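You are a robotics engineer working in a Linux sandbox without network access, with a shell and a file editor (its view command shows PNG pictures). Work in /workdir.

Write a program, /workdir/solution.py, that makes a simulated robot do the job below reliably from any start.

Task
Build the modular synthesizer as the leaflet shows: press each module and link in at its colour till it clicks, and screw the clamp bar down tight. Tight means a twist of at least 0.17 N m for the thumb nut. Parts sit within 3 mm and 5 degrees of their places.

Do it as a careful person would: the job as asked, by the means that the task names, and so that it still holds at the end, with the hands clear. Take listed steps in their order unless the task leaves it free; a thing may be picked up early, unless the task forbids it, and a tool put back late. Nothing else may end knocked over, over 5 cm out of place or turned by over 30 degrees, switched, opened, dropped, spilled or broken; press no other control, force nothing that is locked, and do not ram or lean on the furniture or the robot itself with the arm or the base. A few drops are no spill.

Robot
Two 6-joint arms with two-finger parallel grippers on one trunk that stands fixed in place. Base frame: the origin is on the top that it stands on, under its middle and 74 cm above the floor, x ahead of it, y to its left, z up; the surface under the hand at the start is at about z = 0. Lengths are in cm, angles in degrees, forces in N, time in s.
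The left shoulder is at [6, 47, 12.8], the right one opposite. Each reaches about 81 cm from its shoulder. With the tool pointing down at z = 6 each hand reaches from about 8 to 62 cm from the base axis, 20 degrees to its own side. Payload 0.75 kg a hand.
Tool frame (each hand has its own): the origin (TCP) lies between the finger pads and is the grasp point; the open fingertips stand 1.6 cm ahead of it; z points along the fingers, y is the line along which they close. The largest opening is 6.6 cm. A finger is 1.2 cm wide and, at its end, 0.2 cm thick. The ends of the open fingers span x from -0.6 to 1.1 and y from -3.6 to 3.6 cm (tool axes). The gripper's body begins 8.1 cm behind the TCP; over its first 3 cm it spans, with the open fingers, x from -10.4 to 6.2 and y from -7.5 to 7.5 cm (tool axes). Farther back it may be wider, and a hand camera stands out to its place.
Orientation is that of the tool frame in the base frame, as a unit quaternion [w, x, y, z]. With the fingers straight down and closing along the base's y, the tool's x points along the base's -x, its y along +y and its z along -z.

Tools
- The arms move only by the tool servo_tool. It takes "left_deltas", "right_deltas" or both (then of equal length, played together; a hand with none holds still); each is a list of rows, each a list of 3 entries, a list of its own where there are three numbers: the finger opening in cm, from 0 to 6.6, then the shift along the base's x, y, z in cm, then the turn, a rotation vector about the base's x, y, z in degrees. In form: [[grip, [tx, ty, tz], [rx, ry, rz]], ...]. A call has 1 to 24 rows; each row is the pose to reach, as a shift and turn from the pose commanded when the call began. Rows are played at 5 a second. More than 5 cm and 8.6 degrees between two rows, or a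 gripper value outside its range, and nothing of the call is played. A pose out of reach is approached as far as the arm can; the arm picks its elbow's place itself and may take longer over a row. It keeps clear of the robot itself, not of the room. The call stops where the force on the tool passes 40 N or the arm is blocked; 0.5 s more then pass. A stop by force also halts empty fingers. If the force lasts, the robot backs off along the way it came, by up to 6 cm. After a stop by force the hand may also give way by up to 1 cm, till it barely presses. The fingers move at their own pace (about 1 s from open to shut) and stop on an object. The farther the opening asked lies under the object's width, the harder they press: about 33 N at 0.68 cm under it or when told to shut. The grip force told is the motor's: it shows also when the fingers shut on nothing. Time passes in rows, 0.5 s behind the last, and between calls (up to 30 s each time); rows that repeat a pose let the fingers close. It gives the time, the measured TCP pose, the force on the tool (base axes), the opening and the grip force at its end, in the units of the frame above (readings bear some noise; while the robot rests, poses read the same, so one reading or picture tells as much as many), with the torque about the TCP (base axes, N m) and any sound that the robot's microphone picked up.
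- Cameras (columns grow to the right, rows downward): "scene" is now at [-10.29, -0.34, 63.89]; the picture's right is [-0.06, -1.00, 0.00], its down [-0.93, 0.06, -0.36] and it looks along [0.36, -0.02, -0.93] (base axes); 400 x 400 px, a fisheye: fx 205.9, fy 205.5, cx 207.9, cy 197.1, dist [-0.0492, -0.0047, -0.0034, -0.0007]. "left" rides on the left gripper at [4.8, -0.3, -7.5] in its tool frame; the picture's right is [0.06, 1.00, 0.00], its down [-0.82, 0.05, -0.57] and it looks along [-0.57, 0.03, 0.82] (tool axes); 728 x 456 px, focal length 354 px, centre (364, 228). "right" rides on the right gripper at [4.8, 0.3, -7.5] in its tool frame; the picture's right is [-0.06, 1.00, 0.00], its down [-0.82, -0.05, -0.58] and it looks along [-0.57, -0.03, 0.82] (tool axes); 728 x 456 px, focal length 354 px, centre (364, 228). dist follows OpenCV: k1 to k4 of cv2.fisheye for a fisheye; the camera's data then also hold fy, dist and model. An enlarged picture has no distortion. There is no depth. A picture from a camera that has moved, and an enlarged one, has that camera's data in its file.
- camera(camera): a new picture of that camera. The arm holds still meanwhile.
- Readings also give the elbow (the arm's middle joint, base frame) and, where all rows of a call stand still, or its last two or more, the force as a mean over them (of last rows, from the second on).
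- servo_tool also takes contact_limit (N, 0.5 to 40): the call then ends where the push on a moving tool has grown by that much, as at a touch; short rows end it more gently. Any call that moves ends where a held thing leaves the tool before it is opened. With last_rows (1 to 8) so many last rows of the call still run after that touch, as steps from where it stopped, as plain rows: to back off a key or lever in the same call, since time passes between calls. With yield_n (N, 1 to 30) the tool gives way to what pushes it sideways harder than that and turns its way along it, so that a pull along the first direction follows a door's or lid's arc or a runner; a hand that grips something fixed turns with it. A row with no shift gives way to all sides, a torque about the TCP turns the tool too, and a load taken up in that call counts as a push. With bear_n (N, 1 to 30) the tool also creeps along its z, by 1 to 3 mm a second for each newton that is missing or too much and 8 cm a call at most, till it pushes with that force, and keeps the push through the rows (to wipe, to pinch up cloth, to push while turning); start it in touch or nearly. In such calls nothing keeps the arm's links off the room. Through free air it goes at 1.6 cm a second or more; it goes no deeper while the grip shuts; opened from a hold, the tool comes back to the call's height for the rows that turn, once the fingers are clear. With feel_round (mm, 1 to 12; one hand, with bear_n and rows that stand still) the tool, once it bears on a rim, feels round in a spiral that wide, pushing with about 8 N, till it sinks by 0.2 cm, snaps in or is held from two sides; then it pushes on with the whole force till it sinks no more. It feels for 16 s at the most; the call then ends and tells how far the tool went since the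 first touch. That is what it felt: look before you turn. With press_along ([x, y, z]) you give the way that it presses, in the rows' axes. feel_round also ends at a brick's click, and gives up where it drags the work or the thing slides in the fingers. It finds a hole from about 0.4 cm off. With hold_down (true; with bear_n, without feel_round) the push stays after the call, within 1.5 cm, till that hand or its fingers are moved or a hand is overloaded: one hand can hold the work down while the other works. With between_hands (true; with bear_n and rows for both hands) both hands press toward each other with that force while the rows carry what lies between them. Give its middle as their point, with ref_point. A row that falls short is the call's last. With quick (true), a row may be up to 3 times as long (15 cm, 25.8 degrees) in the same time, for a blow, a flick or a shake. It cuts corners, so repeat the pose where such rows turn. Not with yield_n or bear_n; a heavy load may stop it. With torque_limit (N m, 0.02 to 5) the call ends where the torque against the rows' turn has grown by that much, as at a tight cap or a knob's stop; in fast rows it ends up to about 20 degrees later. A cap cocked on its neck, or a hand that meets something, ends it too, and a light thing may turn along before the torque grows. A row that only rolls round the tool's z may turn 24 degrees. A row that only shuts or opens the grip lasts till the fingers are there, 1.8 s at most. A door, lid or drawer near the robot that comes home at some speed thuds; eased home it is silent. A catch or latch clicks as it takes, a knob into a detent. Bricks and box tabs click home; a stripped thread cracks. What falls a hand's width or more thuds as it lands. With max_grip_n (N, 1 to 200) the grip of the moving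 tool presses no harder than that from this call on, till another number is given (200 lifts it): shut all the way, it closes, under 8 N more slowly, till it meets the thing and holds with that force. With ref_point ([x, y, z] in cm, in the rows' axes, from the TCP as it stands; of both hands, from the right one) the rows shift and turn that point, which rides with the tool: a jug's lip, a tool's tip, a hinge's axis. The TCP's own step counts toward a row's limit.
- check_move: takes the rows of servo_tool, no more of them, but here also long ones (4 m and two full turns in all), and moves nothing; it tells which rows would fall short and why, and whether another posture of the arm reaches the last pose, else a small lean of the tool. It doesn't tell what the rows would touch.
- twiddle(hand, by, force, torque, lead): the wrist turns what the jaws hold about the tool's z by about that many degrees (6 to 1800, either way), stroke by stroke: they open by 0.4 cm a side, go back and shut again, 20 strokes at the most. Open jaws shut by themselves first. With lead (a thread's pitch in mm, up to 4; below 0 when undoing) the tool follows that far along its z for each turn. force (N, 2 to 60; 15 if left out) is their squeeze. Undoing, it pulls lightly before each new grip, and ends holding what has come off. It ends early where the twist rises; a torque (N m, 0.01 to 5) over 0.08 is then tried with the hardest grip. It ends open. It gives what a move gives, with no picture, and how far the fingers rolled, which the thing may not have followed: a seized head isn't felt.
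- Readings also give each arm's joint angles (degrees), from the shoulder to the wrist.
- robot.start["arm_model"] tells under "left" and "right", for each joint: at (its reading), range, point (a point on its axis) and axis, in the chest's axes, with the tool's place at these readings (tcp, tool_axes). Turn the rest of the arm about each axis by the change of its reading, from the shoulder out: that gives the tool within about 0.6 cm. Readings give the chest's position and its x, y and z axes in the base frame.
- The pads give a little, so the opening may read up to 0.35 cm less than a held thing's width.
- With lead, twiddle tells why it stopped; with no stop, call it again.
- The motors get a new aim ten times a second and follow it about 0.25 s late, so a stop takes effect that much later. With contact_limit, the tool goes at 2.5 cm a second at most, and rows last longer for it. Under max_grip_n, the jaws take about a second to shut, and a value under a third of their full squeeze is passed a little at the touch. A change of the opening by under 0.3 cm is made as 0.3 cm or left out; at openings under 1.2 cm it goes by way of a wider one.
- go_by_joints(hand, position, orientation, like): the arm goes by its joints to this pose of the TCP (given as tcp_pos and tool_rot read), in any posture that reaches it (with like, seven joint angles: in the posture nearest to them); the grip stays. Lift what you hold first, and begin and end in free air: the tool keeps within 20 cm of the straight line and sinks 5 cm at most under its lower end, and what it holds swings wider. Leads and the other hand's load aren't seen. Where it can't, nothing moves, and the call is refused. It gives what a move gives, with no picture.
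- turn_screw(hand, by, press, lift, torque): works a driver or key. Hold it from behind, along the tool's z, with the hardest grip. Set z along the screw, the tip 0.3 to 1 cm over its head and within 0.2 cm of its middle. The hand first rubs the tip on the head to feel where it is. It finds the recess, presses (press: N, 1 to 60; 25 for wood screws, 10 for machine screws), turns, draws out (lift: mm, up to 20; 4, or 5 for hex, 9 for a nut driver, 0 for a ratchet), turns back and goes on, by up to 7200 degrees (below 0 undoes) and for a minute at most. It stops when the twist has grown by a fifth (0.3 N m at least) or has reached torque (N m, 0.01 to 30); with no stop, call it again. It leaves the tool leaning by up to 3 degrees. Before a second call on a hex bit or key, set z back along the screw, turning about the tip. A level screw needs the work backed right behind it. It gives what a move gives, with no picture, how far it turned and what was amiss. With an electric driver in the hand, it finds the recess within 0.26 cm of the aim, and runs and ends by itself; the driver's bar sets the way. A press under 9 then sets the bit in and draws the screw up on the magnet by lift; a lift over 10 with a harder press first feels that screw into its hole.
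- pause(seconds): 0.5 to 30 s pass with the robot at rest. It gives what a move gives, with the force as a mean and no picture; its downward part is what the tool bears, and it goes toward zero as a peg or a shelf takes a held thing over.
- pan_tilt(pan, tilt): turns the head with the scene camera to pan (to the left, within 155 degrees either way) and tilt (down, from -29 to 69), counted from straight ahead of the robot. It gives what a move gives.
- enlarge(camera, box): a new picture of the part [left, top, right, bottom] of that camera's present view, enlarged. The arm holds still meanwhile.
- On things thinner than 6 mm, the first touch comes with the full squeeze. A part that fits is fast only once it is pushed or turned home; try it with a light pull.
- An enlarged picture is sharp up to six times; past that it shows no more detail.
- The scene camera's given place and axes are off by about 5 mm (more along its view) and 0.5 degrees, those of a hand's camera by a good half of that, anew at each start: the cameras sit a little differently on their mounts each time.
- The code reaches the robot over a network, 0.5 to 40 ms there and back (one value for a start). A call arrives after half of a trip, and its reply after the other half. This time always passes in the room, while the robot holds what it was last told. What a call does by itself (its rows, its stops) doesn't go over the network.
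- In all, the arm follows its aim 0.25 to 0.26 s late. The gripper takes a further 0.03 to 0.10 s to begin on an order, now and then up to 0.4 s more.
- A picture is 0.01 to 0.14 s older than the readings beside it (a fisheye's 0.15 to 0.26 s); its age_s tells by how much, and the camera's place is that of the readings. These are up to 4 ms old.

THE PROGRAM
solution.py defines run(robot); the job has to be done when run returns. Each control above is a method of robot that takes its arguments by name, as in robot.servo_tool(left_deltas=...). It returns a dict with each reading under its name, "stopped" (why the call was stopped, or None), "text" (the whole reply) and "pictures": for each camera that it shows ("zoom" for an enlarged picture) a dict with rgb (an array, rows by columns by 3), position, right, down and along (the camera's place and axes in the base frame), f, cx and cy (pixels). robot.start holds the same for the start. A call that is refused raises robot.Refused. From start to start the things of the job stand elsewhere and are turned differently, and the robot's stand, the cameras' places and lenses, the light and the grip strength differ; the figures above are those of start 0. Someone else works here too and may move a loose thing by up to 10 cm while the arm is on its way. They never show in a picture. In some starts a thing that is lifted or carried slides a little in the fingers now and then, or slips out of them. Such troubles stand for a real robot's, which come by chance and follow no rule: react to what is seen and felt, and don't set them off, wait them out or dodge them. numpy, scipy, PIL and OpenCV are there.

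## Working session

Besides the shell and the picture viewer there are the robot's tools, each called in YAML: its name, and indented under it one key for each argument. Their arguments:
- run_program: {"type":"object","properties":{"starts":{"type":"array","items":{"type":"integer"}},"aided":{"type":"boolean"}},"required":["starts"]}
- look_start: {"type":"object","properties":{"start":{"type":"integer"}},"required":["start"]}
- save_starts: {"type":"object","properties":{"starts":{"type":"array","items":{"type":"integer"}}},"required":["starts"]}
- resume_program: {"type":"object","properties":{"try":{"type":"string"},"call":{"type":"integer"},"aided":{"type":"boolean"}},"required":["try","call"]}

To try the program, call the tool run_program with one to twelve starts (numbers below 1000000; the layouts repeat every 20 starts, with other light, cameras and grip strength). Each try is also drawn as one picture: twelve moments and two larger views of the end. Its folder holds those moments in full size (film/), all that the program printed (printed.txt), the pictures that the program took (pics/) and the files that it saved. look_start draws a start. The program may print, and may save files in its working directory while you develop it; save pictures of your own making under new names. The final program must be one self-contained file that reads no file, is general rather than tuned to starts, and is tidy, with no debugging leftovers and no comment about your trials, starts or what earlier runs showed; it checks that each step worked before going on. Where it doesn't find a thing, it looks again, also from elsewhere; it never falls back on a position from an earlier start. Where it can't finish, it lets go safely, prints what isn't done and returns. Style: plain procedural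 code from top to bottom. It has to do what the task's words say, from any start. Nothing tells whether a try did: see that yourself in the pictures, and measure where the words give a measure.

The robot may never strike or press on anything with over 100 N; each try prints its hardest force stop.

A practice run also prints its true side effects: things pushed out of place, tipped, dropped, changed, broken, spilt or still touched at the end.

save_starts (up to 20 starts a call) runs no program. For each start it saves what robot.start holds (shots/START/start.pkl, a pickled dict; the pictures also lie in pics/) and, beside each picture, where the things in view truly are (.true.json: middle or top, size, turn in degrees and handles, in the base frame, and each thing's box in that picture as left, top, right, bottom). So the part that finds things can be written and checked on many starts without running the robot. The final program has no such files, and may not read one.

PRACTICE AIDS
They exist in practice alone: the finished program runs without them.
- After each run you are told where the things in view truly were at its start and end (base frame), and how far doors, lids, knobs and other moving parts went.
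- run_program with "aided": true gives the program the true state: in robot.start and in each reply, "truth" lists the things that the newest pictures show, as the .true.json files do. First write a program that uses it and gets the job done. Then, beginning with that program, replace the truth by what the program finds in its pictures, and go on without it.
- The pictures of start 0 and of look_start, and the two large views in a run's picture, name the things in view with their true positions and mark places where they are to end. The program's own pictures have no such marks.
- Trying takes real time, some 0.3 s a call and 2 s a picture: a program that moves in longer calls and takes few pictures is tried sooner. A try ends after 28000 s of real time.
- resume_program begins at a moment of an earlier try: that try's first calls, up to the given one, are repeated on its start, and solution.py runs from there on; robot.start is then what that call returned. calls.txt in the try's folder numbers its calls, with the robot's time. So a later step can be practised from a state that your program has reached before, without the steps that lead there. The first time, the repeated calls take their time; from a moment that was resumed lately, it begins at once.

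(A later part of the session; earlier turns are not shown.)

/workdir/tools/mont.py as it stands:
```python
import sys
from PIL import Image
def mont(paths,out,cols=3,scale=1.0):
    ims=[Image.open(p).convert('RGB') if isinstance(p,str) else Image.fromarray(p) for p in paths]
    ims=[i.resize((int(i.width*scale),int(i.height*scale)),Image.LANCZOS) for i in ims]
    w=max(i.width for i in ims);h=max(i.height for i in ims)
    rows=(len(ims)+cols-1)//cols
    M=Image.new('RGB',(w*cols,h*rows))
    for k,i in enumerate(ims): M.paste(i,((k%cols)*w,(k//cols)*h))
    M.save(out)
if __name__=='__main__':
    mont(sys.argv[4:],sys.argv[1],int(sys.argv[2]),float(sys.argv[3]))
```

View /workdir/runs/036_start138/film.png

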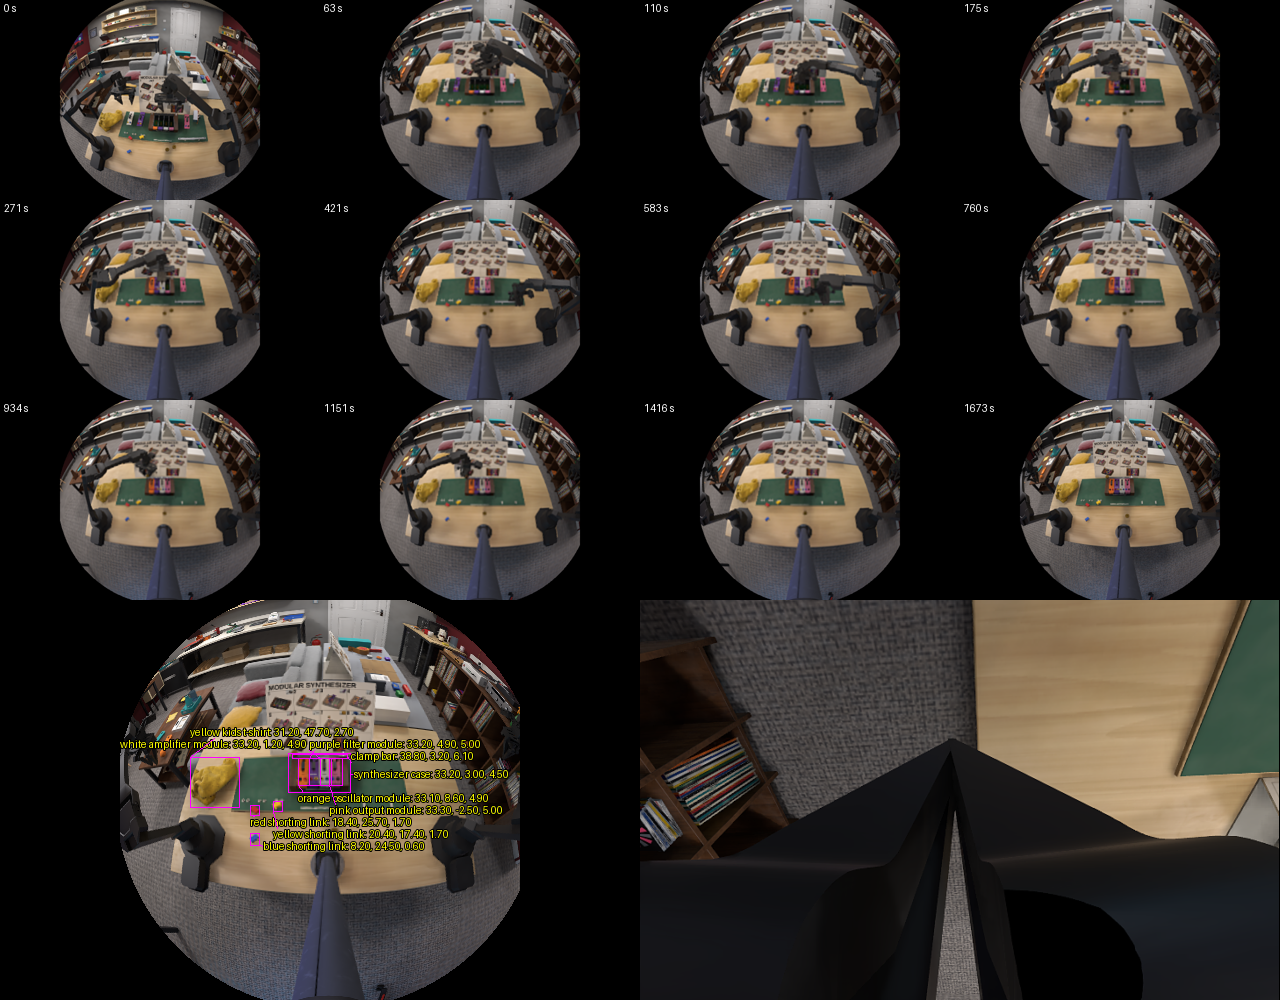

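```bash
cd /workdir; ls runs/036_start138/pics | grep png | tr '\n' ' ' | cut -c1-5000; echo; cat runs/036_start138/pics/$(ls runs/036_start138/pics | grep json | sed -n 60p)
```

```text
000_left.png 000_right.png 000_scene.png 005_scene.png 014_zoom.png 016_zoom.png 017_zoom.png 018_zoom.png 019_zoom.png 020_zoom.png 024_left.png 026_left.png 029_left.png 037_right.png 039_right.png 041_right.png 044_right.png 046_right.png 049_right.png 052_right.png 055_right.png 063_right.png 070_right.png 074_right.png 077_right.png 080_right.png 082_right.png 083_zoom.png 1016_left.png 1033_left.png 1050_left.png 1062_left.png 1069_right.png 1074_right.png 1077_right.png 1081_right.png 1089_zoom.png 1090_zoom.png 1091_zoom.png 1092_zoom.png 1093_zoom.png 1094_zoom.png 1099_right.png 1103_right.png 1105_right.png 1114_zoom.png 1115_zoom.png 1116_zoom.png 1117_zoom.png 1118_zoom.png 1119_zoom.png 1124_right.png 1128_right.png 112_left.png 1131_right.png 1141_zoom.png 1142_zoom.png 1143_zoom.png 1144_zoom.png 1145_zoom.png 1146_zoom.png 1153_right.png 1158_right.png 1161_right.png 116_left.png 1170_zoom.png 1171_zoom.png 1172_zoom.png 1173_zoom.png 1174_zoom.png 1175_zoom.png 117_left.png 1180_right.png 1183_right.png 1185_right.png 1187_right.png 1194_right.png 1203_zoom.png 1204_zoom.png 1205_zoom.png 1206_zoom.png 1207_zoom.png 1208_zoom.png 1214_right.png 1217_right.png 1219_right.png 1221_right.png 1223_right.png 1233_zoom.png 1234_zoom.png 1235_zoom.png 1236_zoom.png 1237_zoom.png 1238_zoom.png 1243_right.png 1249_right.png 1252_right.png 1261_zoom.png 1262_zoom.png 1263_zoom.png 1264_zoom.png 1265_zoom.png 1266_zoom.png 1273_right.png 1276_right.png 1278_right.png 1287_zoom.png 1288_zoom.png 1289_zoom.png 1290_zoom.png 1291_zoom.png 1292_zoom.png 1297_right.png 1301_right.png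 1304_right.png 1312_zoom.png 1313_zoom.png 1314_zoom.png 1315_zoom.png 1316_zoom.png 1317_zoom.png 1323_right.png 1326_right.png 1328_right.png 1336_zoom.png 1337_zoom.png 1338_zoom.png 1339_zoom.png 133_left.png 1340_zoom.png 1341_zoom.png 1346_right.png 1350_right.png 1354_right.png 1363_zoom.png 1364_zoom.png 1365_zoom.png 1366_zoom.png 1367_zoom.png 1368_zoom.png 1374_right.png 1379_right.png 137_left.png 1387_right.png 1389_right.png 140_left.png 142_left.png 148_left.png 150_left.png 158_left.png 160_left.png 166_left.png 167_zoom.png 185_left.png 188_left.png 189_left.png 205_left.png 209_left.png 212_left.png 218_left.png 221_left.png 224_left.png 226_left.png 229_left.png 230_zoom.png 248_left.png 255_left.png 262_left.png 263_left.png 280_left.png 288_right.png 292_right.png 295_right.png 300_right.png 302_right.png 305_right.png 307_right.png 314_right.png 315_zoom.png 332_right.png 335_right.png 336_right.png 357_right.png 360_right.png 364_right.png 368_right.png 378_zoom.png 379_zoom.png 380_zoom.png 381_zoom.png 382_zoom.png 383_zoom.png 389_right.png 395_right.png 400_right.png 408_zoom.png 409_zoom.png 410_zoom.png 411_zoom.png 412_zoom.png 413_zoom.png 417_right.png 422_right.png 426_right.png 429_right.png 436_zoom.png 437_zoom.png 438_zoom.png 439_zoom.png 440_zoom.png 441_zoom.png 448_right.png 452_right.png 454_right.png 462_zoom.png 463_zoom.png 464_zoom.png 466_zoom.png 467_zoom.png 468_zoom.png 472_right.png 477_right.png 479_right.png 487_zoom.png 488_zoom.png 489_zoom.png 490_zoom.png 491_zoom.png 492_zoom.png 497_right.png 503_right.png 510_right.png 517_zoom.png 518_zoom.png 519_zoom.png 520_zoom.png 521_zoom.png 522_zoom.png 526_right.png 531_right.png 535_right.png 544_zoom.png 545_zoom.png 546_zoom.png 547_zoom.png 548_zoom.png 549_zoom.png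 555_right.png 561_right.png 564_right.png 567_right.png 574_zoom.png 575_zoom.png 576_zoom.png 577_zoom.png 578_zoom.png 579_zoom.png 583_right.png 590_right.png 593_right.png 601_zoom.png 602_zoom.png 603_zoom.png 604_zoom.png 605_zoom.png 606_zoom.png 612_right.png 616_right.png 619_right.png 628_zoom.png 629_zoom.png 630_zoom.png 631_zoom.png 632_zoom.png 633_zoom.png 637_right.png 642_right.png 646_right.png 653_zoom.png 654_zoom.png 655_zoom.png 656_zoom.png 657_zoom.png 658_zoom.png 664_right.png 675_left.png 678_left.png 684_left.png 687_left.png 693_left.png 694_left.png 695_zoom.png 712_left.png 719_right.png 728_left.png 736_left.png 742_left.png 746_left.png 753_left.png 755_left.png 756_zoom.png 764_left.png 769_left.png 770_zoom.png 782_left.png 785_left.png 786_zoom.png 794_left.png 820_left.png 823_left.png 831_left.png 848_left.png 865_left.png 883_left.png 887_left.png 907_left.png 925_left.png 942_left.png 960_left.png 964_left.png 981_left.png 998_left.png 

{"position": [-9.38, -0.0, 64.63], "right": [0.0004, -1.0, 0.0], "down": [-0.8818, -0.0004, -0.4716], "along": [0.4716, 0.0002, -0.8818], "f": 686.9, "cx": 187.6, "cy": 73.2, "age_s": 0.219}
```

```bash
cd /workdir; cat dev/z_debug.py; sed -n 1,139p dev/a2_parts.py | grep -n -A12 "def bar_solids\|def nut_solids"
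```

```text
# ================================================================ DEV ONLY
import time, traceback, pickle, builtins, functools
np.set_printoptions(precision=2, suppress=True, linewidth=200)
DBG = SimpleNamespace(calls=0, log=None, truth={}, world=None, t=0, depth=0, looks=0, shown=[])


def print(*a):
    DBG.log.write(f"[{DBG.calls} {DBG.t:.0f}s] " + "  " * DBG.depth + " ".join(str(x) for x in a) + "\n"); DBG.log.flush()
    if str(a[0]).startswith(("Not", "All", "!", "Stopped")) or (len(a) == 1 and ": " in str(a[0])):
        if a not in DBG.shown: builtins.print(*a)
        DBG.shown.append(a)


class Spy:
    def __init__(self, robot):
        self.r, self.start, self.Refused = robot, robot.start, robot.Refused

    def __getattr__(self, name):
        def call(**k):
            o = getattr(self.r, name)(**k)
            DBG.grip = max(o.get("left_grip_force", 0), o.get("right_grip_force", 0))
            DBG.calls += 1; DBG.t = o.get("time_s", DBG.t)
            for t in o.get("truth") or []:
                DBG.truth.setdefault(t["name"], {})
            if o.get("truth"):
                for n in {t["name"] for t in o["truth"]}:
                    DBG.truth[n] = [t for t in o["truth"] if t["name"] == n]
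            odd = [l for l in o.get("text", "").split("\n") if not l.startswith(("left_", "right_", "time_s", "chest", "head pan", "truth"))]
            DBG.odd = [l for l in odd if l.strip() and 'joints allow' not in l] if name == "servo_tool" else ""
            if name not in ("camera", "enlarge") and (o.get("stopped") or name == "twiddle" or any(w in o.get("text", "") for w in ("heard", "felt", "sank"))):
                print("   reply", name, [l for l in odd if "joints allow" not in l])
            return o
        return call


def truth_note(thing):
    key = {"case": "synthesizer case"}.get(thing.name, "nut" if thing.kind == "nut" else thing.name.split()[0] + (" shorting" if thing.kind == "link" else " "))
    found = [t for n, ts in DBG.truth.items() if key in n for t in ts]
    if not found or thing.kind not in MIDDLES:
        return ""
    t = min(found, key=lambda t: size(middle(thing) - t["centre"]))
    return f"err {middle(thing) - t['centre']} tilt {angle(thing.pose[:3, 2], UP):.0f}/{t['tilt']}"


def overlay(view, things, name):
    im = view.rgb.clip(0, 255).astype(np.uint8)
    for u in outline(view, things, [t for t in things if t.kind in MIDDLES or t.kind == "board"], 4).pixels:
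        x, y = np.round(u).astype(int); im[y, x] = (0, 255, 255); im[min(y + 1, len(im) - 1), x] = (0, 255, 255)
    cv2.putText(im, name, (4, 16), cv2.FONT_HERSHEY_SIMPLEX, 0.55, (255, 255, 0), 2)
    cv2.imwrite(name + ".jpg", im[..., ::-1], [cv2.IMWRITE_JPEG_QUALITY, 90])


def traced(name, after=None):
    f = globals()[name]
    def g(*a, **k):
        if not after:
            print(name, *[getattr(x, "name", "") for x in a]); DBG.depth += 1
        try:
            r = f(*a, **k)
        except Mishap as e:
            if not after: print("MISHAP", e)
            raise
        finally:
            if not after: DBG.depth -= 1
        if after: after(r, *a, **k)
        return r
    globals()[name] = g


def after_look(view, world, arm, *a, **k):
    riders, view.riders = view.riders, view.riders[:1]
    things = standing(world) + [arm.load] * bool(arm.load)
    overlay(view, things, f"L{DBG.calls:04d}")
    view.riders = riders
    with open("states.pkl", "ab") as f:
        pickle.dump(dict(call=DBG.calls, arm=arm.name, pose=arm.pose, mount=arm.mount, width=arm.width, tint=arm.tint, errors=[a.errors for a in world.arms], joints=[a.joints for a in world.arms],
                         load=arm.load and arm.load.name, board=world.board.pose, leaflet=world.leaflet.pose, clutter=[c.solids for c in world.clutter], parts={p.name: (p.pose, p.fitted) for p in world.parts}), f)
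    print("look", arm.name, "err", arm.errors, "|", "; ".join(f"{t.name} {t.sighted}/{t.match:.2f}" + (" " + truth_note(t) if DBG.truth else "") for t in things if t.kind in MIDDLES and t.sighted >= 12),
          *(("| carried", gap(inverse(arm.hold.pose), arm.carried), f"w {arm.width} like {arm.load.likeness:.2f}") if arm.load else ()))


def after_plan(m, world, part, *a, **k):
    print("plan", m and " > ".join(f"{x.arm.name[0]} w{x.hold.width} l{x.hold.lean} ({angle(-(x.start @ x.hold.pose)[:3, 2], UP):.0f}/{angle(-(x.end @ x.hold.pose)[:3, 2], UP):.0f}) from {x.start[:3, 3]} t{angle(x.start[:3, 2], UP):.0f} to {x.end[:3, 3]}" for x in m))


for name in "get_bearings survey carry locate inspect pick insert set_down put_back press screw fit_part recover in_seat confirm search_by_hand".split():
    if name in globals(): traced(name)
traced("tight_move", lambda m, w, p, s: print("TIGHT", m.arm.name, m.hold.width, m.hold.cost, "skew", gap(np.eye(4), m.skew), "lean", round(angle(-(m.start @ m.hold.pose @ m.skew)[:3, 2], UP)), middle(p)))
traced("look", after_look); traced("plan", after_plan)
traced("find_mount", lambda r, w, a: print("mount", a.name, r, a.mount[:3, 3]))
traced("connect", lambda w, r: setattr(DBG, "world", w))
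traced("find_part", lambda r, w, v, p, *a: print("find", p.name, r, r and (middle(p), round(angle(p.pose[:3, 2], UP)), truth_note(p))))
traced("hunt", lambda r, w, v, p, *a: v.body is w.head or print("hunt", p.name, round(r), middle(p), "tilt", round(angle(p.pose[:3, 2], UP)), f"{p.sighted}/{p.match:.2f}/{p.likeness:.2f}"))
traced("settle", lambda r, w, a, g, *x, **k: off_by(a, g) > 0.12 and print("settle left", gap(a.pose, g), a.force))
traced("lower", lambda r, w, a, tool, *x: print("LOWER", a.load and a.load.name, round(r, 2), gap(tool, a.pose)[:2], "F", a.force[2]))
traced("stroke", lambda r, w, p, last: print("STROKE", round(p.turned), round(r, 2), "idle", round(np.median(p.torques[:30]), 3), np.array(p.torques[-6:]) if r > 0.07 else "", "w", p.arm.width, "grip", DBG.grip, "case", w.case.pose[:2, 3], round(heading(w.case.pose[:3, 0]), 1)))
def after_in(r, w, arm, place):
    load, ray = arm.load, unit(middle(arm.load) - (arm.pose @ arm.mount)[:3, 3])
    ms = [size(np.cross(middle(load) - apply(w.case.pose @ place @ shift(z=-d), MIDDLES[load.kind]), ray)) for d in np.linspace(0, 0.4, 5)]
    print("LOOKSIN", load.name, r, f"{min(ms):.2f} d{np.argmin(ms)} tilt {angle(load.pose[:3, 2], UP):.0f}", middle(load) - apply(w.case.pose @ place, MIDDLES[load.kind]), f"{load.sighted}/{load.match:.2f}/{load.likeness:.2f} case {w.case.sighted}/{w.case.match:.2f}")


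traced("looks_in", after_in)
traced("turning_range", lambda r, w, a, t: print("range", a.name, r))
traced("bear_down", lambda r, w, a, t, f: (w.clicked or r) and print("PRESS", f, gap(t, a.pose)[:3], a.force, w.clicked))
traced("favour", lambda r, v, t, p, *a: print("favour", p.name, round(r, 2)))
traced("mistaken", lambda r, w, v, p: r and print("mistaken", p.name, middle(p)))
traced("relief", lambda r, v, p: print("relief", round(r, 2)))
real_develop = develop


def develop(*a):
    DBG.view = real_develop(*a)
    return DBG.view


def after_head(r, world, arm):
    hand = SimpleNamespace(shape=shape(HAND_BODY + finger_solids(FINGER_SHADE, arm.width)), pose=arm.pose, kind="hand")
    overlay(DBG.view, standing(world) + [arm.load, hand], f"H{DBG.calls:04d}")
    print("HEAD", arm.load.name, r[:2], f"{arm.load.sighted}/{arm.load.match:.2f} case {world.case.sighted}/{world.case.match:.2f}", *((truth_note(arm.load), truth_note(world.case)) if DBG.truth else ()))


traced("misjudged", after_head)
traced("survey", lambda v, w, *a: cv2.imwrite(f"S{DBG.calls:04d}.jpg", v.rgb.clip(0, 255).astype(np.uint8)[..., ::-1]))
real_play = play


def play(world, arm, path, *a, **k):
    before = arm.joints
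    r = real_play(world, arm, path, *a, **k)
    DBG.moves.write(f"[{DBG.calls}] {arm.name[0]} n{len(path)} q {arm.joints} want {path[-1] - before} left {path[-1] - arm.joints} = {gap(forward(arm, arm.joints), forward(arm, path[-1]))} F {arm.force} w {arm.width} {r or ''} {DBG.odd}\n"); DBG.moves.flush()
    return r


real_run = run


def run(robot):
    DBG.log, DBG.moves = open("log.txt", "w"), open("moves.txt", "w"); t0 = time.process_time()
    try:
        real_run(Spy(robot))
    except Exception:
        print("!", ''.join(l for l in traceback.format_exc().splitlines(True) if l.startswith(('  File','<run','Val','Typ','Ind','Key','Att','Nam','Ref','num','Zer')) and ', in g' not in l).replace('File "solution.py", line','')[-500:])
    print("! calls", DBG.calls, "cpu", round(time.process_time() - t0))
49:def nut_solids():
50-    """Origin: the middle of its underside."""
51-    holes = [("hole", lathe(0, 0, (r, z - 0.005), (r, z + 0.005), sides=12)) for r, z in ((0.4, 0), (0.3, 1.55))]
52-    return [("brass", lathe(0, 0, (1.26, 0.5), (1.26, 1.5), (1.2, 1.55))),
53-            ("brass", lathe(0, 0, (0.74, 0), (0.74, 0.5)))] + holes
54-
55-
56:def bar_solids():
57-    """Origin: the middle of its underside."""
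58-    holes = [("hole", lathe(x, 0, (0.4, z - 0.005), (0.4, z + 0.005))) for x in both(STUD_X) for z in (0, BAR_HEIGHT)]
59-    return [("steel", block(both(10.08), both(0.7), (0, BAR_HEIGHT)))] + holes
60-
61-
62-def board_solids():
63-    """Origin: the middle of its underside. It bears three pairs of sockets and two rests for the bar."""
64-    sockets = [("white", lathe(x + side, -8.5, (0.59, BOARD_TOP), (0.59, 1.9)))
65-               for x in (-27, -20.5, -14) for side in both(0.95)]
66-    rests = [("white", block(both(0.4, x), both(0.95, -10), (BOARD_TOP, 1.9))) for x in (15.5, 25.5)]
67-    return [("green", block(both(32.76), both(12.26), (BOARD_TOP - 0.01, BOARD_TOP))),
68-            ("table", block(both(33), both(12.5), (0, BOARD_TOP - 0.01)))] + sockets + rests
```

```bash
cd /workdir; P=runs/036_start138/pics; python3 tools/mont.py view/a.png 3 0.7 $P/357_right.png $P/364_right.png $P/368_right.png $P/400_right.png $P/429_right.png $P/454_right.png $P/1077_right.png $P/1081_right.png $P/1105_right.png
```

```text
(no output)
```

View /workdir/view/a.png

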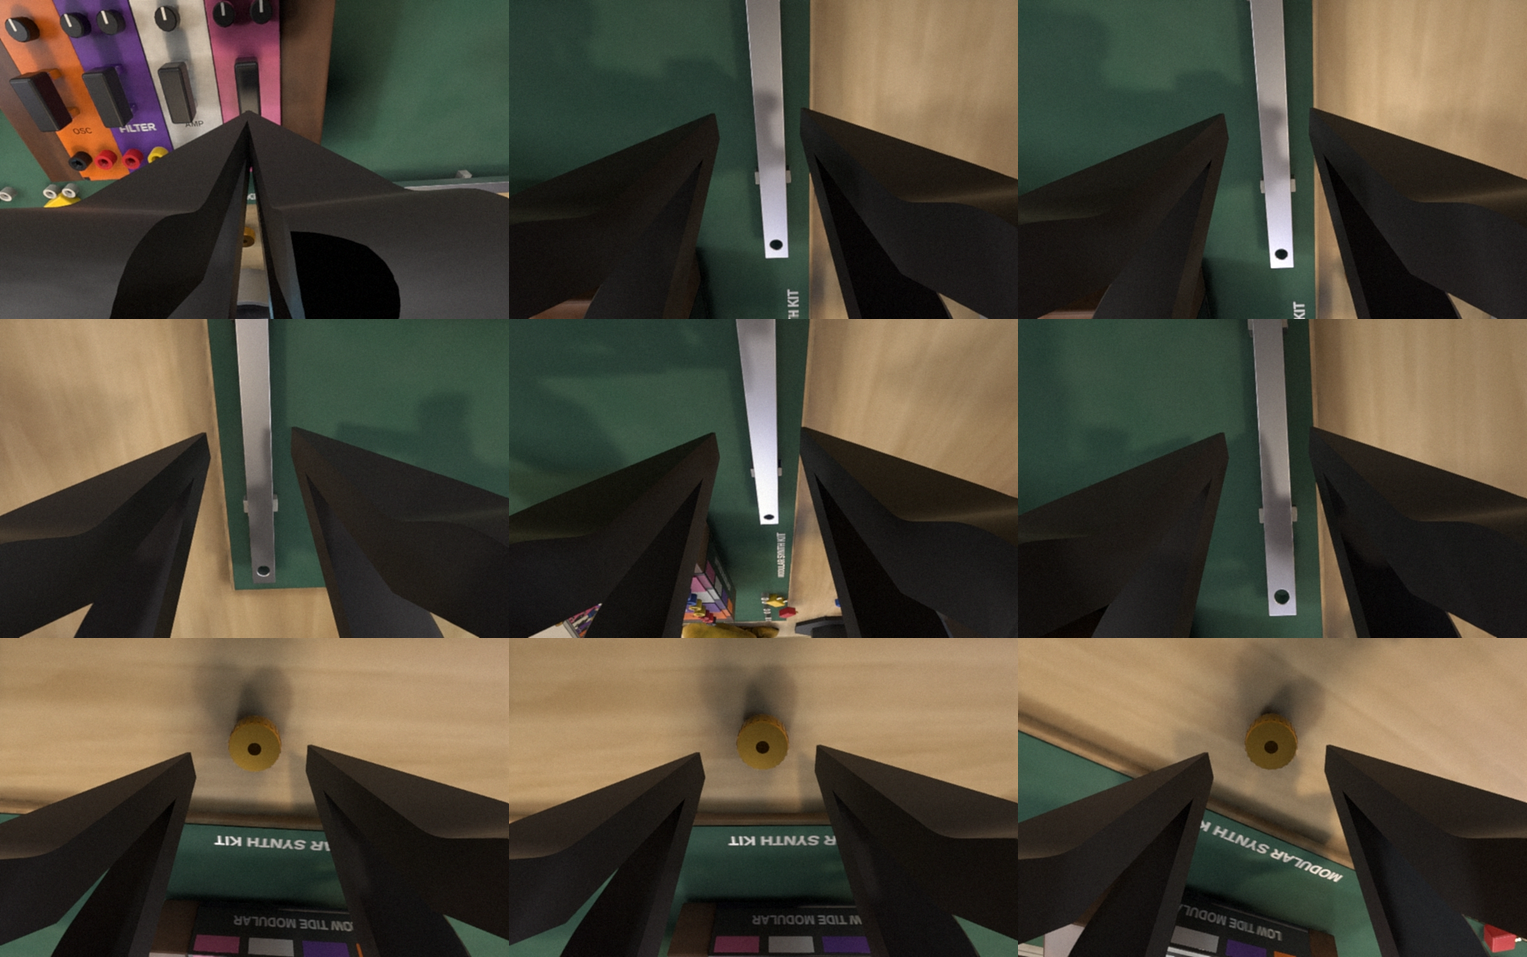

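```bash
cd /workdir; P=runs/036_start138/pics; python3 tools/mont.py view/a.png 3 0.7 $P/024_left.png $P/037_right.png $P/039_right.png $P/041_right.png $P/000_right.png $P/000_left.png; cat $P/037_right.json; echo; cat $P/000_right.json; echo; cat dev/b_see.py; grep -n -A8 "^FINGER\|def finger_solids" dev/a2_parts.py
```

```text
{"position": [4.22, -21.64, 25.45], "right": [0.0631, 0.998, -0.0026], "down": [0.814, -0.05, 0.5788], "along": [0.5775, -0.0387, -0.8155], "f": 353.8, "cx": 364.0, "cy": 228.0, "age_s": 0.122}
{"position": [24.06, -0.36, 30.93], "right": [0.0487, 0.9987, -0.0204], "down": [0.8229, -0.0285, 0.5675], "along": [0.566, -0.0445, -0.8231], "f": 353.8, "cx": 364.0, "cy": 228.0, "age_s": 0.124}


# ---------------------------------------------------------------- pictures

# colour: hue, its tolerance, least and most saturation, least and most brightness
COLOURS = (
    ("green", 136, 18, 0.17, 0.6, 22, 150), ("table", 33, 4, 0.26, 0.5, 80, 300), ("wood", 20, 5, 0.25, 0.58, 20, 125),
    ("black", 0, 180, -1, 0.16, -50, 65), ("hole", 0, 180, -1, 2, -50, 65), ("steel", 0, 180, -1, 0.14, 70, 300),
    ("tin", 0, 180, -1, 0.15, 30, 300), ("white", 0, 180, -1, 0.14, 80, 300), ("white", 50, 45, -1, 0.21, 55, 300),
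    ("orange", 23, 5, 0.6, 2, 45, 300), ("purple", 273, 14, 0.25, 2, 30, 300), ("pink", 337, 10, 0.3, 0.62, 50, 300),
    ("red", 358, 7, 0.55, 2, 50, 300), ("yellow", 45, 5, 0.6, 2, 85, 300), ("blue", 222, 12, 0.4, 2, 40, 300),
    ("brass", 39, 7, 0.56, 2, 40, 300),
)
LAYERS = {name: index for index, name in enumerate([*dict.fromkeys(row[0] for row in COLOURS), "any", "hidden"])}
BOARD_TINT = np.array([0.73, 1.0, 0.81])


def within(values, low, high, soft):
    return np.clip((np.minimum(values - low, high - values) + soft) / soft, 0, 1)


def develop(picture, body, mount, tint):
    """A view: the picture with its camera and, for each pixel, how like each colour it is."""
    rgb = cv2.GaussianBlur(picture["rgb"].astype(np.float32), (0, 0), 0.7)
    hue, full, bright = cv2.split(cv2.cvtColor(rgb / tint.astype(np.float32), cv2.COLOR_RGB2HSV))
    full = full * bright / (bright + 8)
    layers = np.zeros((len(LAYERS),) + hue.shape, np.float32)
    for name, tone, spread, *limits in COLOURS:
        like = (within((hue - tone + 180) % 360 - 180, -spread, spread, 7)
                * within(full, *limits[:2], 0.08) * within(bright, *limits[2:], 25))
        layers[LAYERS[name]] = np.maximum(layers[LAYERS[name]], like)
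    return SimpleNamespace(rgb=rgb, layers=layers, f=picture["f"], body=body, mount=mount, riders=[],
                           centre=np.array([picture["cx"], picture["cy"]]) - 0.5)


def colour_cast(rgb, known):
    """A camera's colour cast, told by the green board as far as it shows."""
    rgb = cv2.blur(rgb.astype(np.float32), (5, 5))
    hue, full, bright = cv2.split(cv2.cvtColor(rgb, cv2.COLOR_RGB2HSV))
    green = rgb[(np.abs(hue - 140) < 30) & (full > 0.14) & (full < 0.42) & (bright > 45)]
    if len(green) < 15000:
        return known
    tint = np.median(green / green[:, 1:2], axis=0) / BOARD_TINT
    return tint if (known == 1).all() else 0.8 * known + 0.2 * tint


def camera_of(view):
    return view.body.pose @ view.mount


def to_pixels(view, points):
    seen = apply(inverse(camera_of(view)), points)
    return seen[..., :2] / np.maximum(seen[..., 2:], 0.1) * view.f + view.centre


def to_rays(view, pixels):
    flat = (np.atleast_2d(pixels) - view.centre) / view.f
    return unit(np.column_stack([flat, np.ones(len(flat))])) @ camera_of(view)[:3, :3].T


def rim(view, thing, spacing):
    """Evenly spaced points on the outlines of a thing's solids, hidden ones included."""
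    form, camera = thing.shape, camera_of(view)
    eye = apply(inverse(thing.pose), camera[:3, 3])
    ends = form.corners[form.ends]
    facing = np.einsum("eij,ej->ei", form.normals, eye - ends[:, 0]) > 0
    edges = np.flatnonzero(facing[:, 0] != facing[:, 1])
    start, way = ends[edges, 0], ends[edges, 1] - ends[edges, 0]
    lengths = np.linalg.norm(way, axis=1) * view.f / np.linalg.norm(start + way / 2 - eye, axis=1)
    marks = np.arange(spacing / 2, lengths.sum(), spacing)
    on = np.searchsorted(lengths.cumsum(), marks)
    part = (lengths.cumsum()[on] - marks) / lengths[on]
    local, solid = start[on] + way[on] * part[:, None], form.owner[edges[on]]
    points = apply(thing.pose, local)
    pixels = to_pixels(view, points)
    along = unit(to_pixels(view, apply(thing.pose, local + 0.01 * unit(way[on]))) - pixels)
    normal = np.column_stack([along[:, 1], -along[:, 0]])
    inward = to_pixels(view, apply(thing.pose, form.middles[solid])) - pixels
    normal *= -np.sign((inward * normal).sum(1))[:, None]
    keep = ((pixels > 4) & (pixels < np.array(view.rgb.shape[1::-1]) - 5)).all(1)
    keep &= (points - camera[:3, 3]) @ camera[:3, 2] > 1.0
    return [column[keep] for column in (solid, local, points, pixels, normal)]


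def render(view, things, wanted, pixels):
    """What is due at these pixels: the index of the thing (the wanted ones first), of its solid and of its colour."""
    things = [*wanted, *(t for t in things if not any(t is w for w in wanted))]
    things += [SimpleNamespace(shape=form, pose=view.body.pose @ place) for form, place in view.riders]
    _, hit_thing, hit_solid = cast(things, camera_of(view)[:3, 3], to_rays(view, pixels))
    table = np.array([LAYERS[name] for thing in things for name in thing.shape.colours] + [LAYERS["any"]])
    first = np.cumsum([0] + [len(thing.shape.colours) for thing in things])
    return hit_thing, hit_solid, table[np.where(hit_thing < 0, -1, first[hit_thing] + hit_solid)]


def sample(view, things, thing, pose, count):
    """Pixels all over a thing at some pose: whether it is due there, the colour due and how like that it looks."""
    corners = to_pixels(view, apply(thing.pose, thing.shape.corners))
    low, high = np.clip([corners.min(0), corners.max(0)], 0, np.array(view.rgb.shape[1::-1]) - 1)
    pixels = np.dstack(np.meshgrid(*np.linspace(low, high, count).T)).reshape(-1, 2)
    others = [other for other in things if other is not thing]
    hit_thing, _, colour = render(view, others, [SimpleNamespace(shape=thing.shape, pose=pose)], pixels)
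    x, y = np.rint(pixels).astype(int).T
    return hit_thing == 0, colour, view.layers[colour, y, x]


def likeness(view, things, thing):
    """How well the picture shows a thing's colours where they are due, its first colour above all."""
    due, colour, like = sample(view, things, thing, thing.pose, 45)
    shown, own = due & (colour < LAYERS["any"]), due & (colour == LAYERS[thing.shape.colours[0]])
    return float(np.sqrt(like[shown].mean() * like[own].mean())) if own.any() else 0.0


def favour(view, things, thing, rival):
    """From -1 to 1: how much better a thing's pose suits the picture than a rival pose, where the two differ."""
    (_, colour, like), (_, other, unlike) = (sample(view, things, thing, pose, 100) for pose in (thing.pose, rival))
    differ = (colour != other) & (np.maximum(colour, other) < LAYERS["any"])
    return float((like - unlike)[differ].sum() / (differ.sum() + 30))


def outline(view, things, wanted, spacing=5.0):
    """Points on the visible outlines of the wanted things, with the colours due on either side."""
    rims = [rim(view, thing, spacing) for thing in wanted]
    owner = np.repeat(np.arange(len(wanted)), [len(columns[0]) for columns in rims])
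    solid, local, points, pixels, normal = (np.concatenate(column) for column in zip(*rims))
    sides = np.concatenate([pixels + k * normal for k in (-0.5, -2.0, 1.0, 2.5)])
    hit_thing, hit_solid, colour = render(view, things, wanted, sides)
    colour = colour.reshape(4, -1)
    keep = (hit_thing[:len(owner)] == owner) & (hit_solid[:len(owner)] == solid) & (colour[0] != colour[2])
    keep &= (colour[0] == colour[1]) & (colour[2] == colour[3]) & (colour != LAYERS["hidden"]).all(0)
    return SimpleNamespace(owner=owner[keep], local=local[keep], points=points[keep], pixels=pixels[keep],
                           normal=normal[keep], inner=colour[0][keep], outer=colour[2][keep])


def evidence(view, edge, pixels, depth, agreeing=0.0):
    """How well the colours change as due across these places (any leading axes, then one per outline point).

    Colours that are as due but hard to tell apart count as much as agreeing says.
    """
    height, width = view.rgb.shape[:2]
    flat, like = view.layers.reshape(-1), []
    for side in (-depth, depth):
        x, y = np.moveaxis(np.rint(pixels + side * edge.normal).astype(np.int32), -1, 0)
        at = np.clip(y, 0, height - 1) * width + np.clip(x, 0, width - 1)
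        like.append([flat[at + layer * height * width] for layer in (edge.inner, edge.outer)])
    change = (np.maximum(like[0][0] - like[1][0], 0) + np.maximum(like[1][1] - like[0][1], 0)) / 2
    return np.maximum(change, agreeing * like[0][0] * like[1][1])


def edge_candidates(view, edge, reach):
    """Along each outline point's normal: where the picture has edges, and how good they are."""
    steps = np.arange(-reach - 2, reach + 3)
    places = edge.pixels + steps[:, None, None] * edge.normal
    along = np.column_stack([edge.normal[:, 1], -edge.normal[:, 0]])
    profile = sum(cv2.remap(view.rgb, (places + k * along).astype(np.float32), None, cv2.INTER_LINEAR,
                            borderMode=cv2.BORDER_REPLICATE) for k in (-1.2, 0, 1.2)) / 3
    slope = np.linalg.norm(profile[2:] - profile[:-2], axis=2)
    before, here, after = slope[:-2], slope[1:-1], slope[2:]
    peak = 0.5 * (after - before) / np.maximum(2 * here - before - after, 1e-6)
    offset = steps[2:-2, None] + np.clip(peak, -0.5, 0.5)
    strength = np.clip((here - 5) / 20, 0, 1) * ((here >= before) & (here > after))
    return offset, strength * (0.04 + evidence(view, edge, places[2:-2], 2.5, 0.3))


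def fit(views, things, wanted, free, reaches=(10, 5, 3), priors=None):
    """Move the free bodies, given as (body, covariance of its pose), till the outlines meet the pictures.

    Each wanted thing is told how many of its outline points were in sight and what share of them matched.
    """
    priors = priors or [body.pose for body, _ in free]
    stiff = block_diag(*(np.linalg.inv(doubt) for _, doubt in free))
    for reach in reaches:
        edges = [(view, outline(view, things, wanted)) for view in views]
        edges = [(view, edge, *edge_candidates(view, edge, reach)) for view, edge in edges if len(edge.owner)]
        for width in np.geomspace(reach * 0.8, max(reach / 4, 1.0), 4):
            matrix = stiff.copy()
            pull = stiff @ np.concatenate([gap(body.pose, prior) for (body, _), prior in zip(free, priors)])
            counts = np.zeros((2, len(wanted)))
            for view, edge, offset, quality in edges:
                poses = np.array([thing.pose for thing in wanted])[edge.owner]
                points = np.einsum("nij,nj->ni", poses[:, :3, :3], edge.local) + poses[:, :3, 3]
                miss = offset - ((to_pixels(view, points) - edge.pixels) * edge.normal).sum(1)
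                weights = quality / (1 + (miss / width) ** 2) ** 2
                best = weights.argmax(0), np.arange(len(points))
                miss, weight = miss[best], weights[best]
                camera = camera_of(view)
                seen = apply(inverse(camera), points)
                across = np.column_stack([edge.normal, -(edge.normal * seen[:, :2]).sum(1) / seen[:, 2]])
                across = across * (view.f / seen[:, 2:]) @ camera[:3, :3].T
                rows = []
                for body, _ in free:
                    sign = np.array([thing is body for thing in wanted])[edge.owner] * 1.0 - (view.body is body)
                    lever = np.cross(points - body.pose[:3, 3], across) * np.pi / 180
                    rows.append(np.column_stack([across, lever]) * sign[:, None])
                rows = np.column_stack(rows)
                matrix += rows.T @ (rows * weight[:, None]) / width ** 2
                pull += rows.T @ (weight * miss) / width ** 2
                counts += [np.bincount(edge.owner, w, len(wanted)) for w in (None, weight > 0.1)]
            for (body, _), step in zip(free, np.linalg.solve(matrix, pull).reshape(-1, 6)):
                body.pose = moved(body.pose, step)
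    for thing, (count, good) in zip(wanted, counts.T):
        thing.sighted, thing.match = int(count), good / max(count, 1)
    return np.linalg.inv(matrix)


def rate(view, edge, changes, depth=3.0, most=240):
    """The mean evidence for an outline after each of these changes of pose (base frame)."""
    chosen = np.unique(np.linspace(0, len(edge.owner) - 1, most).astype(int))
    edge = SimpleNamespace(**{name: column[chosen] for name, column in vars(edge).items()})
    changes = (inverse(camera_of(view)) @ changes).astype(np.float32)
    seen = np.swapaxes(changes[:, :3, :3] @ edge.points.T.astype(np.float32) + changes[:, :3, 3:], 1, 2)
    pixels = seen[..., :2] / np.maximum(seen[..., 2:], 0.1) * view.f + view.centre
    return evidence(view, edge, pixels, depth).mean(1)


def swivel(view, things, wanted, span, step=0.6):
    """Turn the view's body about the camera to where the outlines agree best with the picture."""
    edge, camera = outline(view, things, wanted), camera_of(view)
    if len(edge.owner) < 20:
        return
    nod = np.arange(-span, span + 0.01, step)
    spins = np.array(list(itertools.product(nod, nod, np.arange(-span, span + 0.01, 3 * step))))
    changes = np.tile(np.eye(4), (len(spins), 1, 1))
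    changes[:, :3, :3] = Rotation.from_rotvec(spins, degrees=True).as_matrix()
    changes = camera @ changes @ inverse(camera)
    view.body.pose = inverse(changes[rate(view, edge, changes, 4.0).argmax()]) @ view.body.pose

86:def finger_solids(sections, width, colour="hidden"):
87-    """Both fingers at this opening, in the tool frame, from sections given as (z, range of x, range of y)."""
88-    corners = np.concatenate([block(x, np.add(y, width / 2), (z,)) for z, x, y in sections])
89-    return [(colour, corners * [1, side, 1]) for side in (-1, 1)]
90-
91-
92-# A finger's bulk, what it may hide from its camera, and its tip as that camera sees it.
93:FINGER = ((1.6, (-0.3, 0.9), (0, 0.25)), (-5.0, (-2.4, 3.0), (0.2, 2.5)), (-8.1, (-3.0, 3.1), (0.3, 3.2)))
94:FINGER_SHADE = ((1.75, (-0.35, 1.1), (-0.1, 0.4)), (-4.6, (-2.6, 3.2), (0.1, 2.8)), (-6.6, (-3.1, 3.3), (0.1, 2.9)))
95:FINGER_TIP = ((1.6, (-0.15, 0.87), (0.03, 0.1)), (-1.5, (-1.78, 1.36), (0.62, 2.02)))
96-HAND_BODY = [("hidden", corners) for corners in (
97-    block(both(3.5), both(7.5), (-11, -8.1), 0.6), block(both(3.2), both(3), (-23, -11), 0.6),
98-    block((-10.5, -3), both(2.3), (-14, -8.1), 0.5), block((3, 6.2), both(1.6), (-10.5, -7.2), 0.5))]
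99-
100-# How a part rests on a level surface, and how many of these ways, from the first on, are usual.
101-RESTS = {
102-    "case": [np.eye(4)],
103-    "module": [np.eye(4), turn(y=86.5), turn(y=-86.5)],
```

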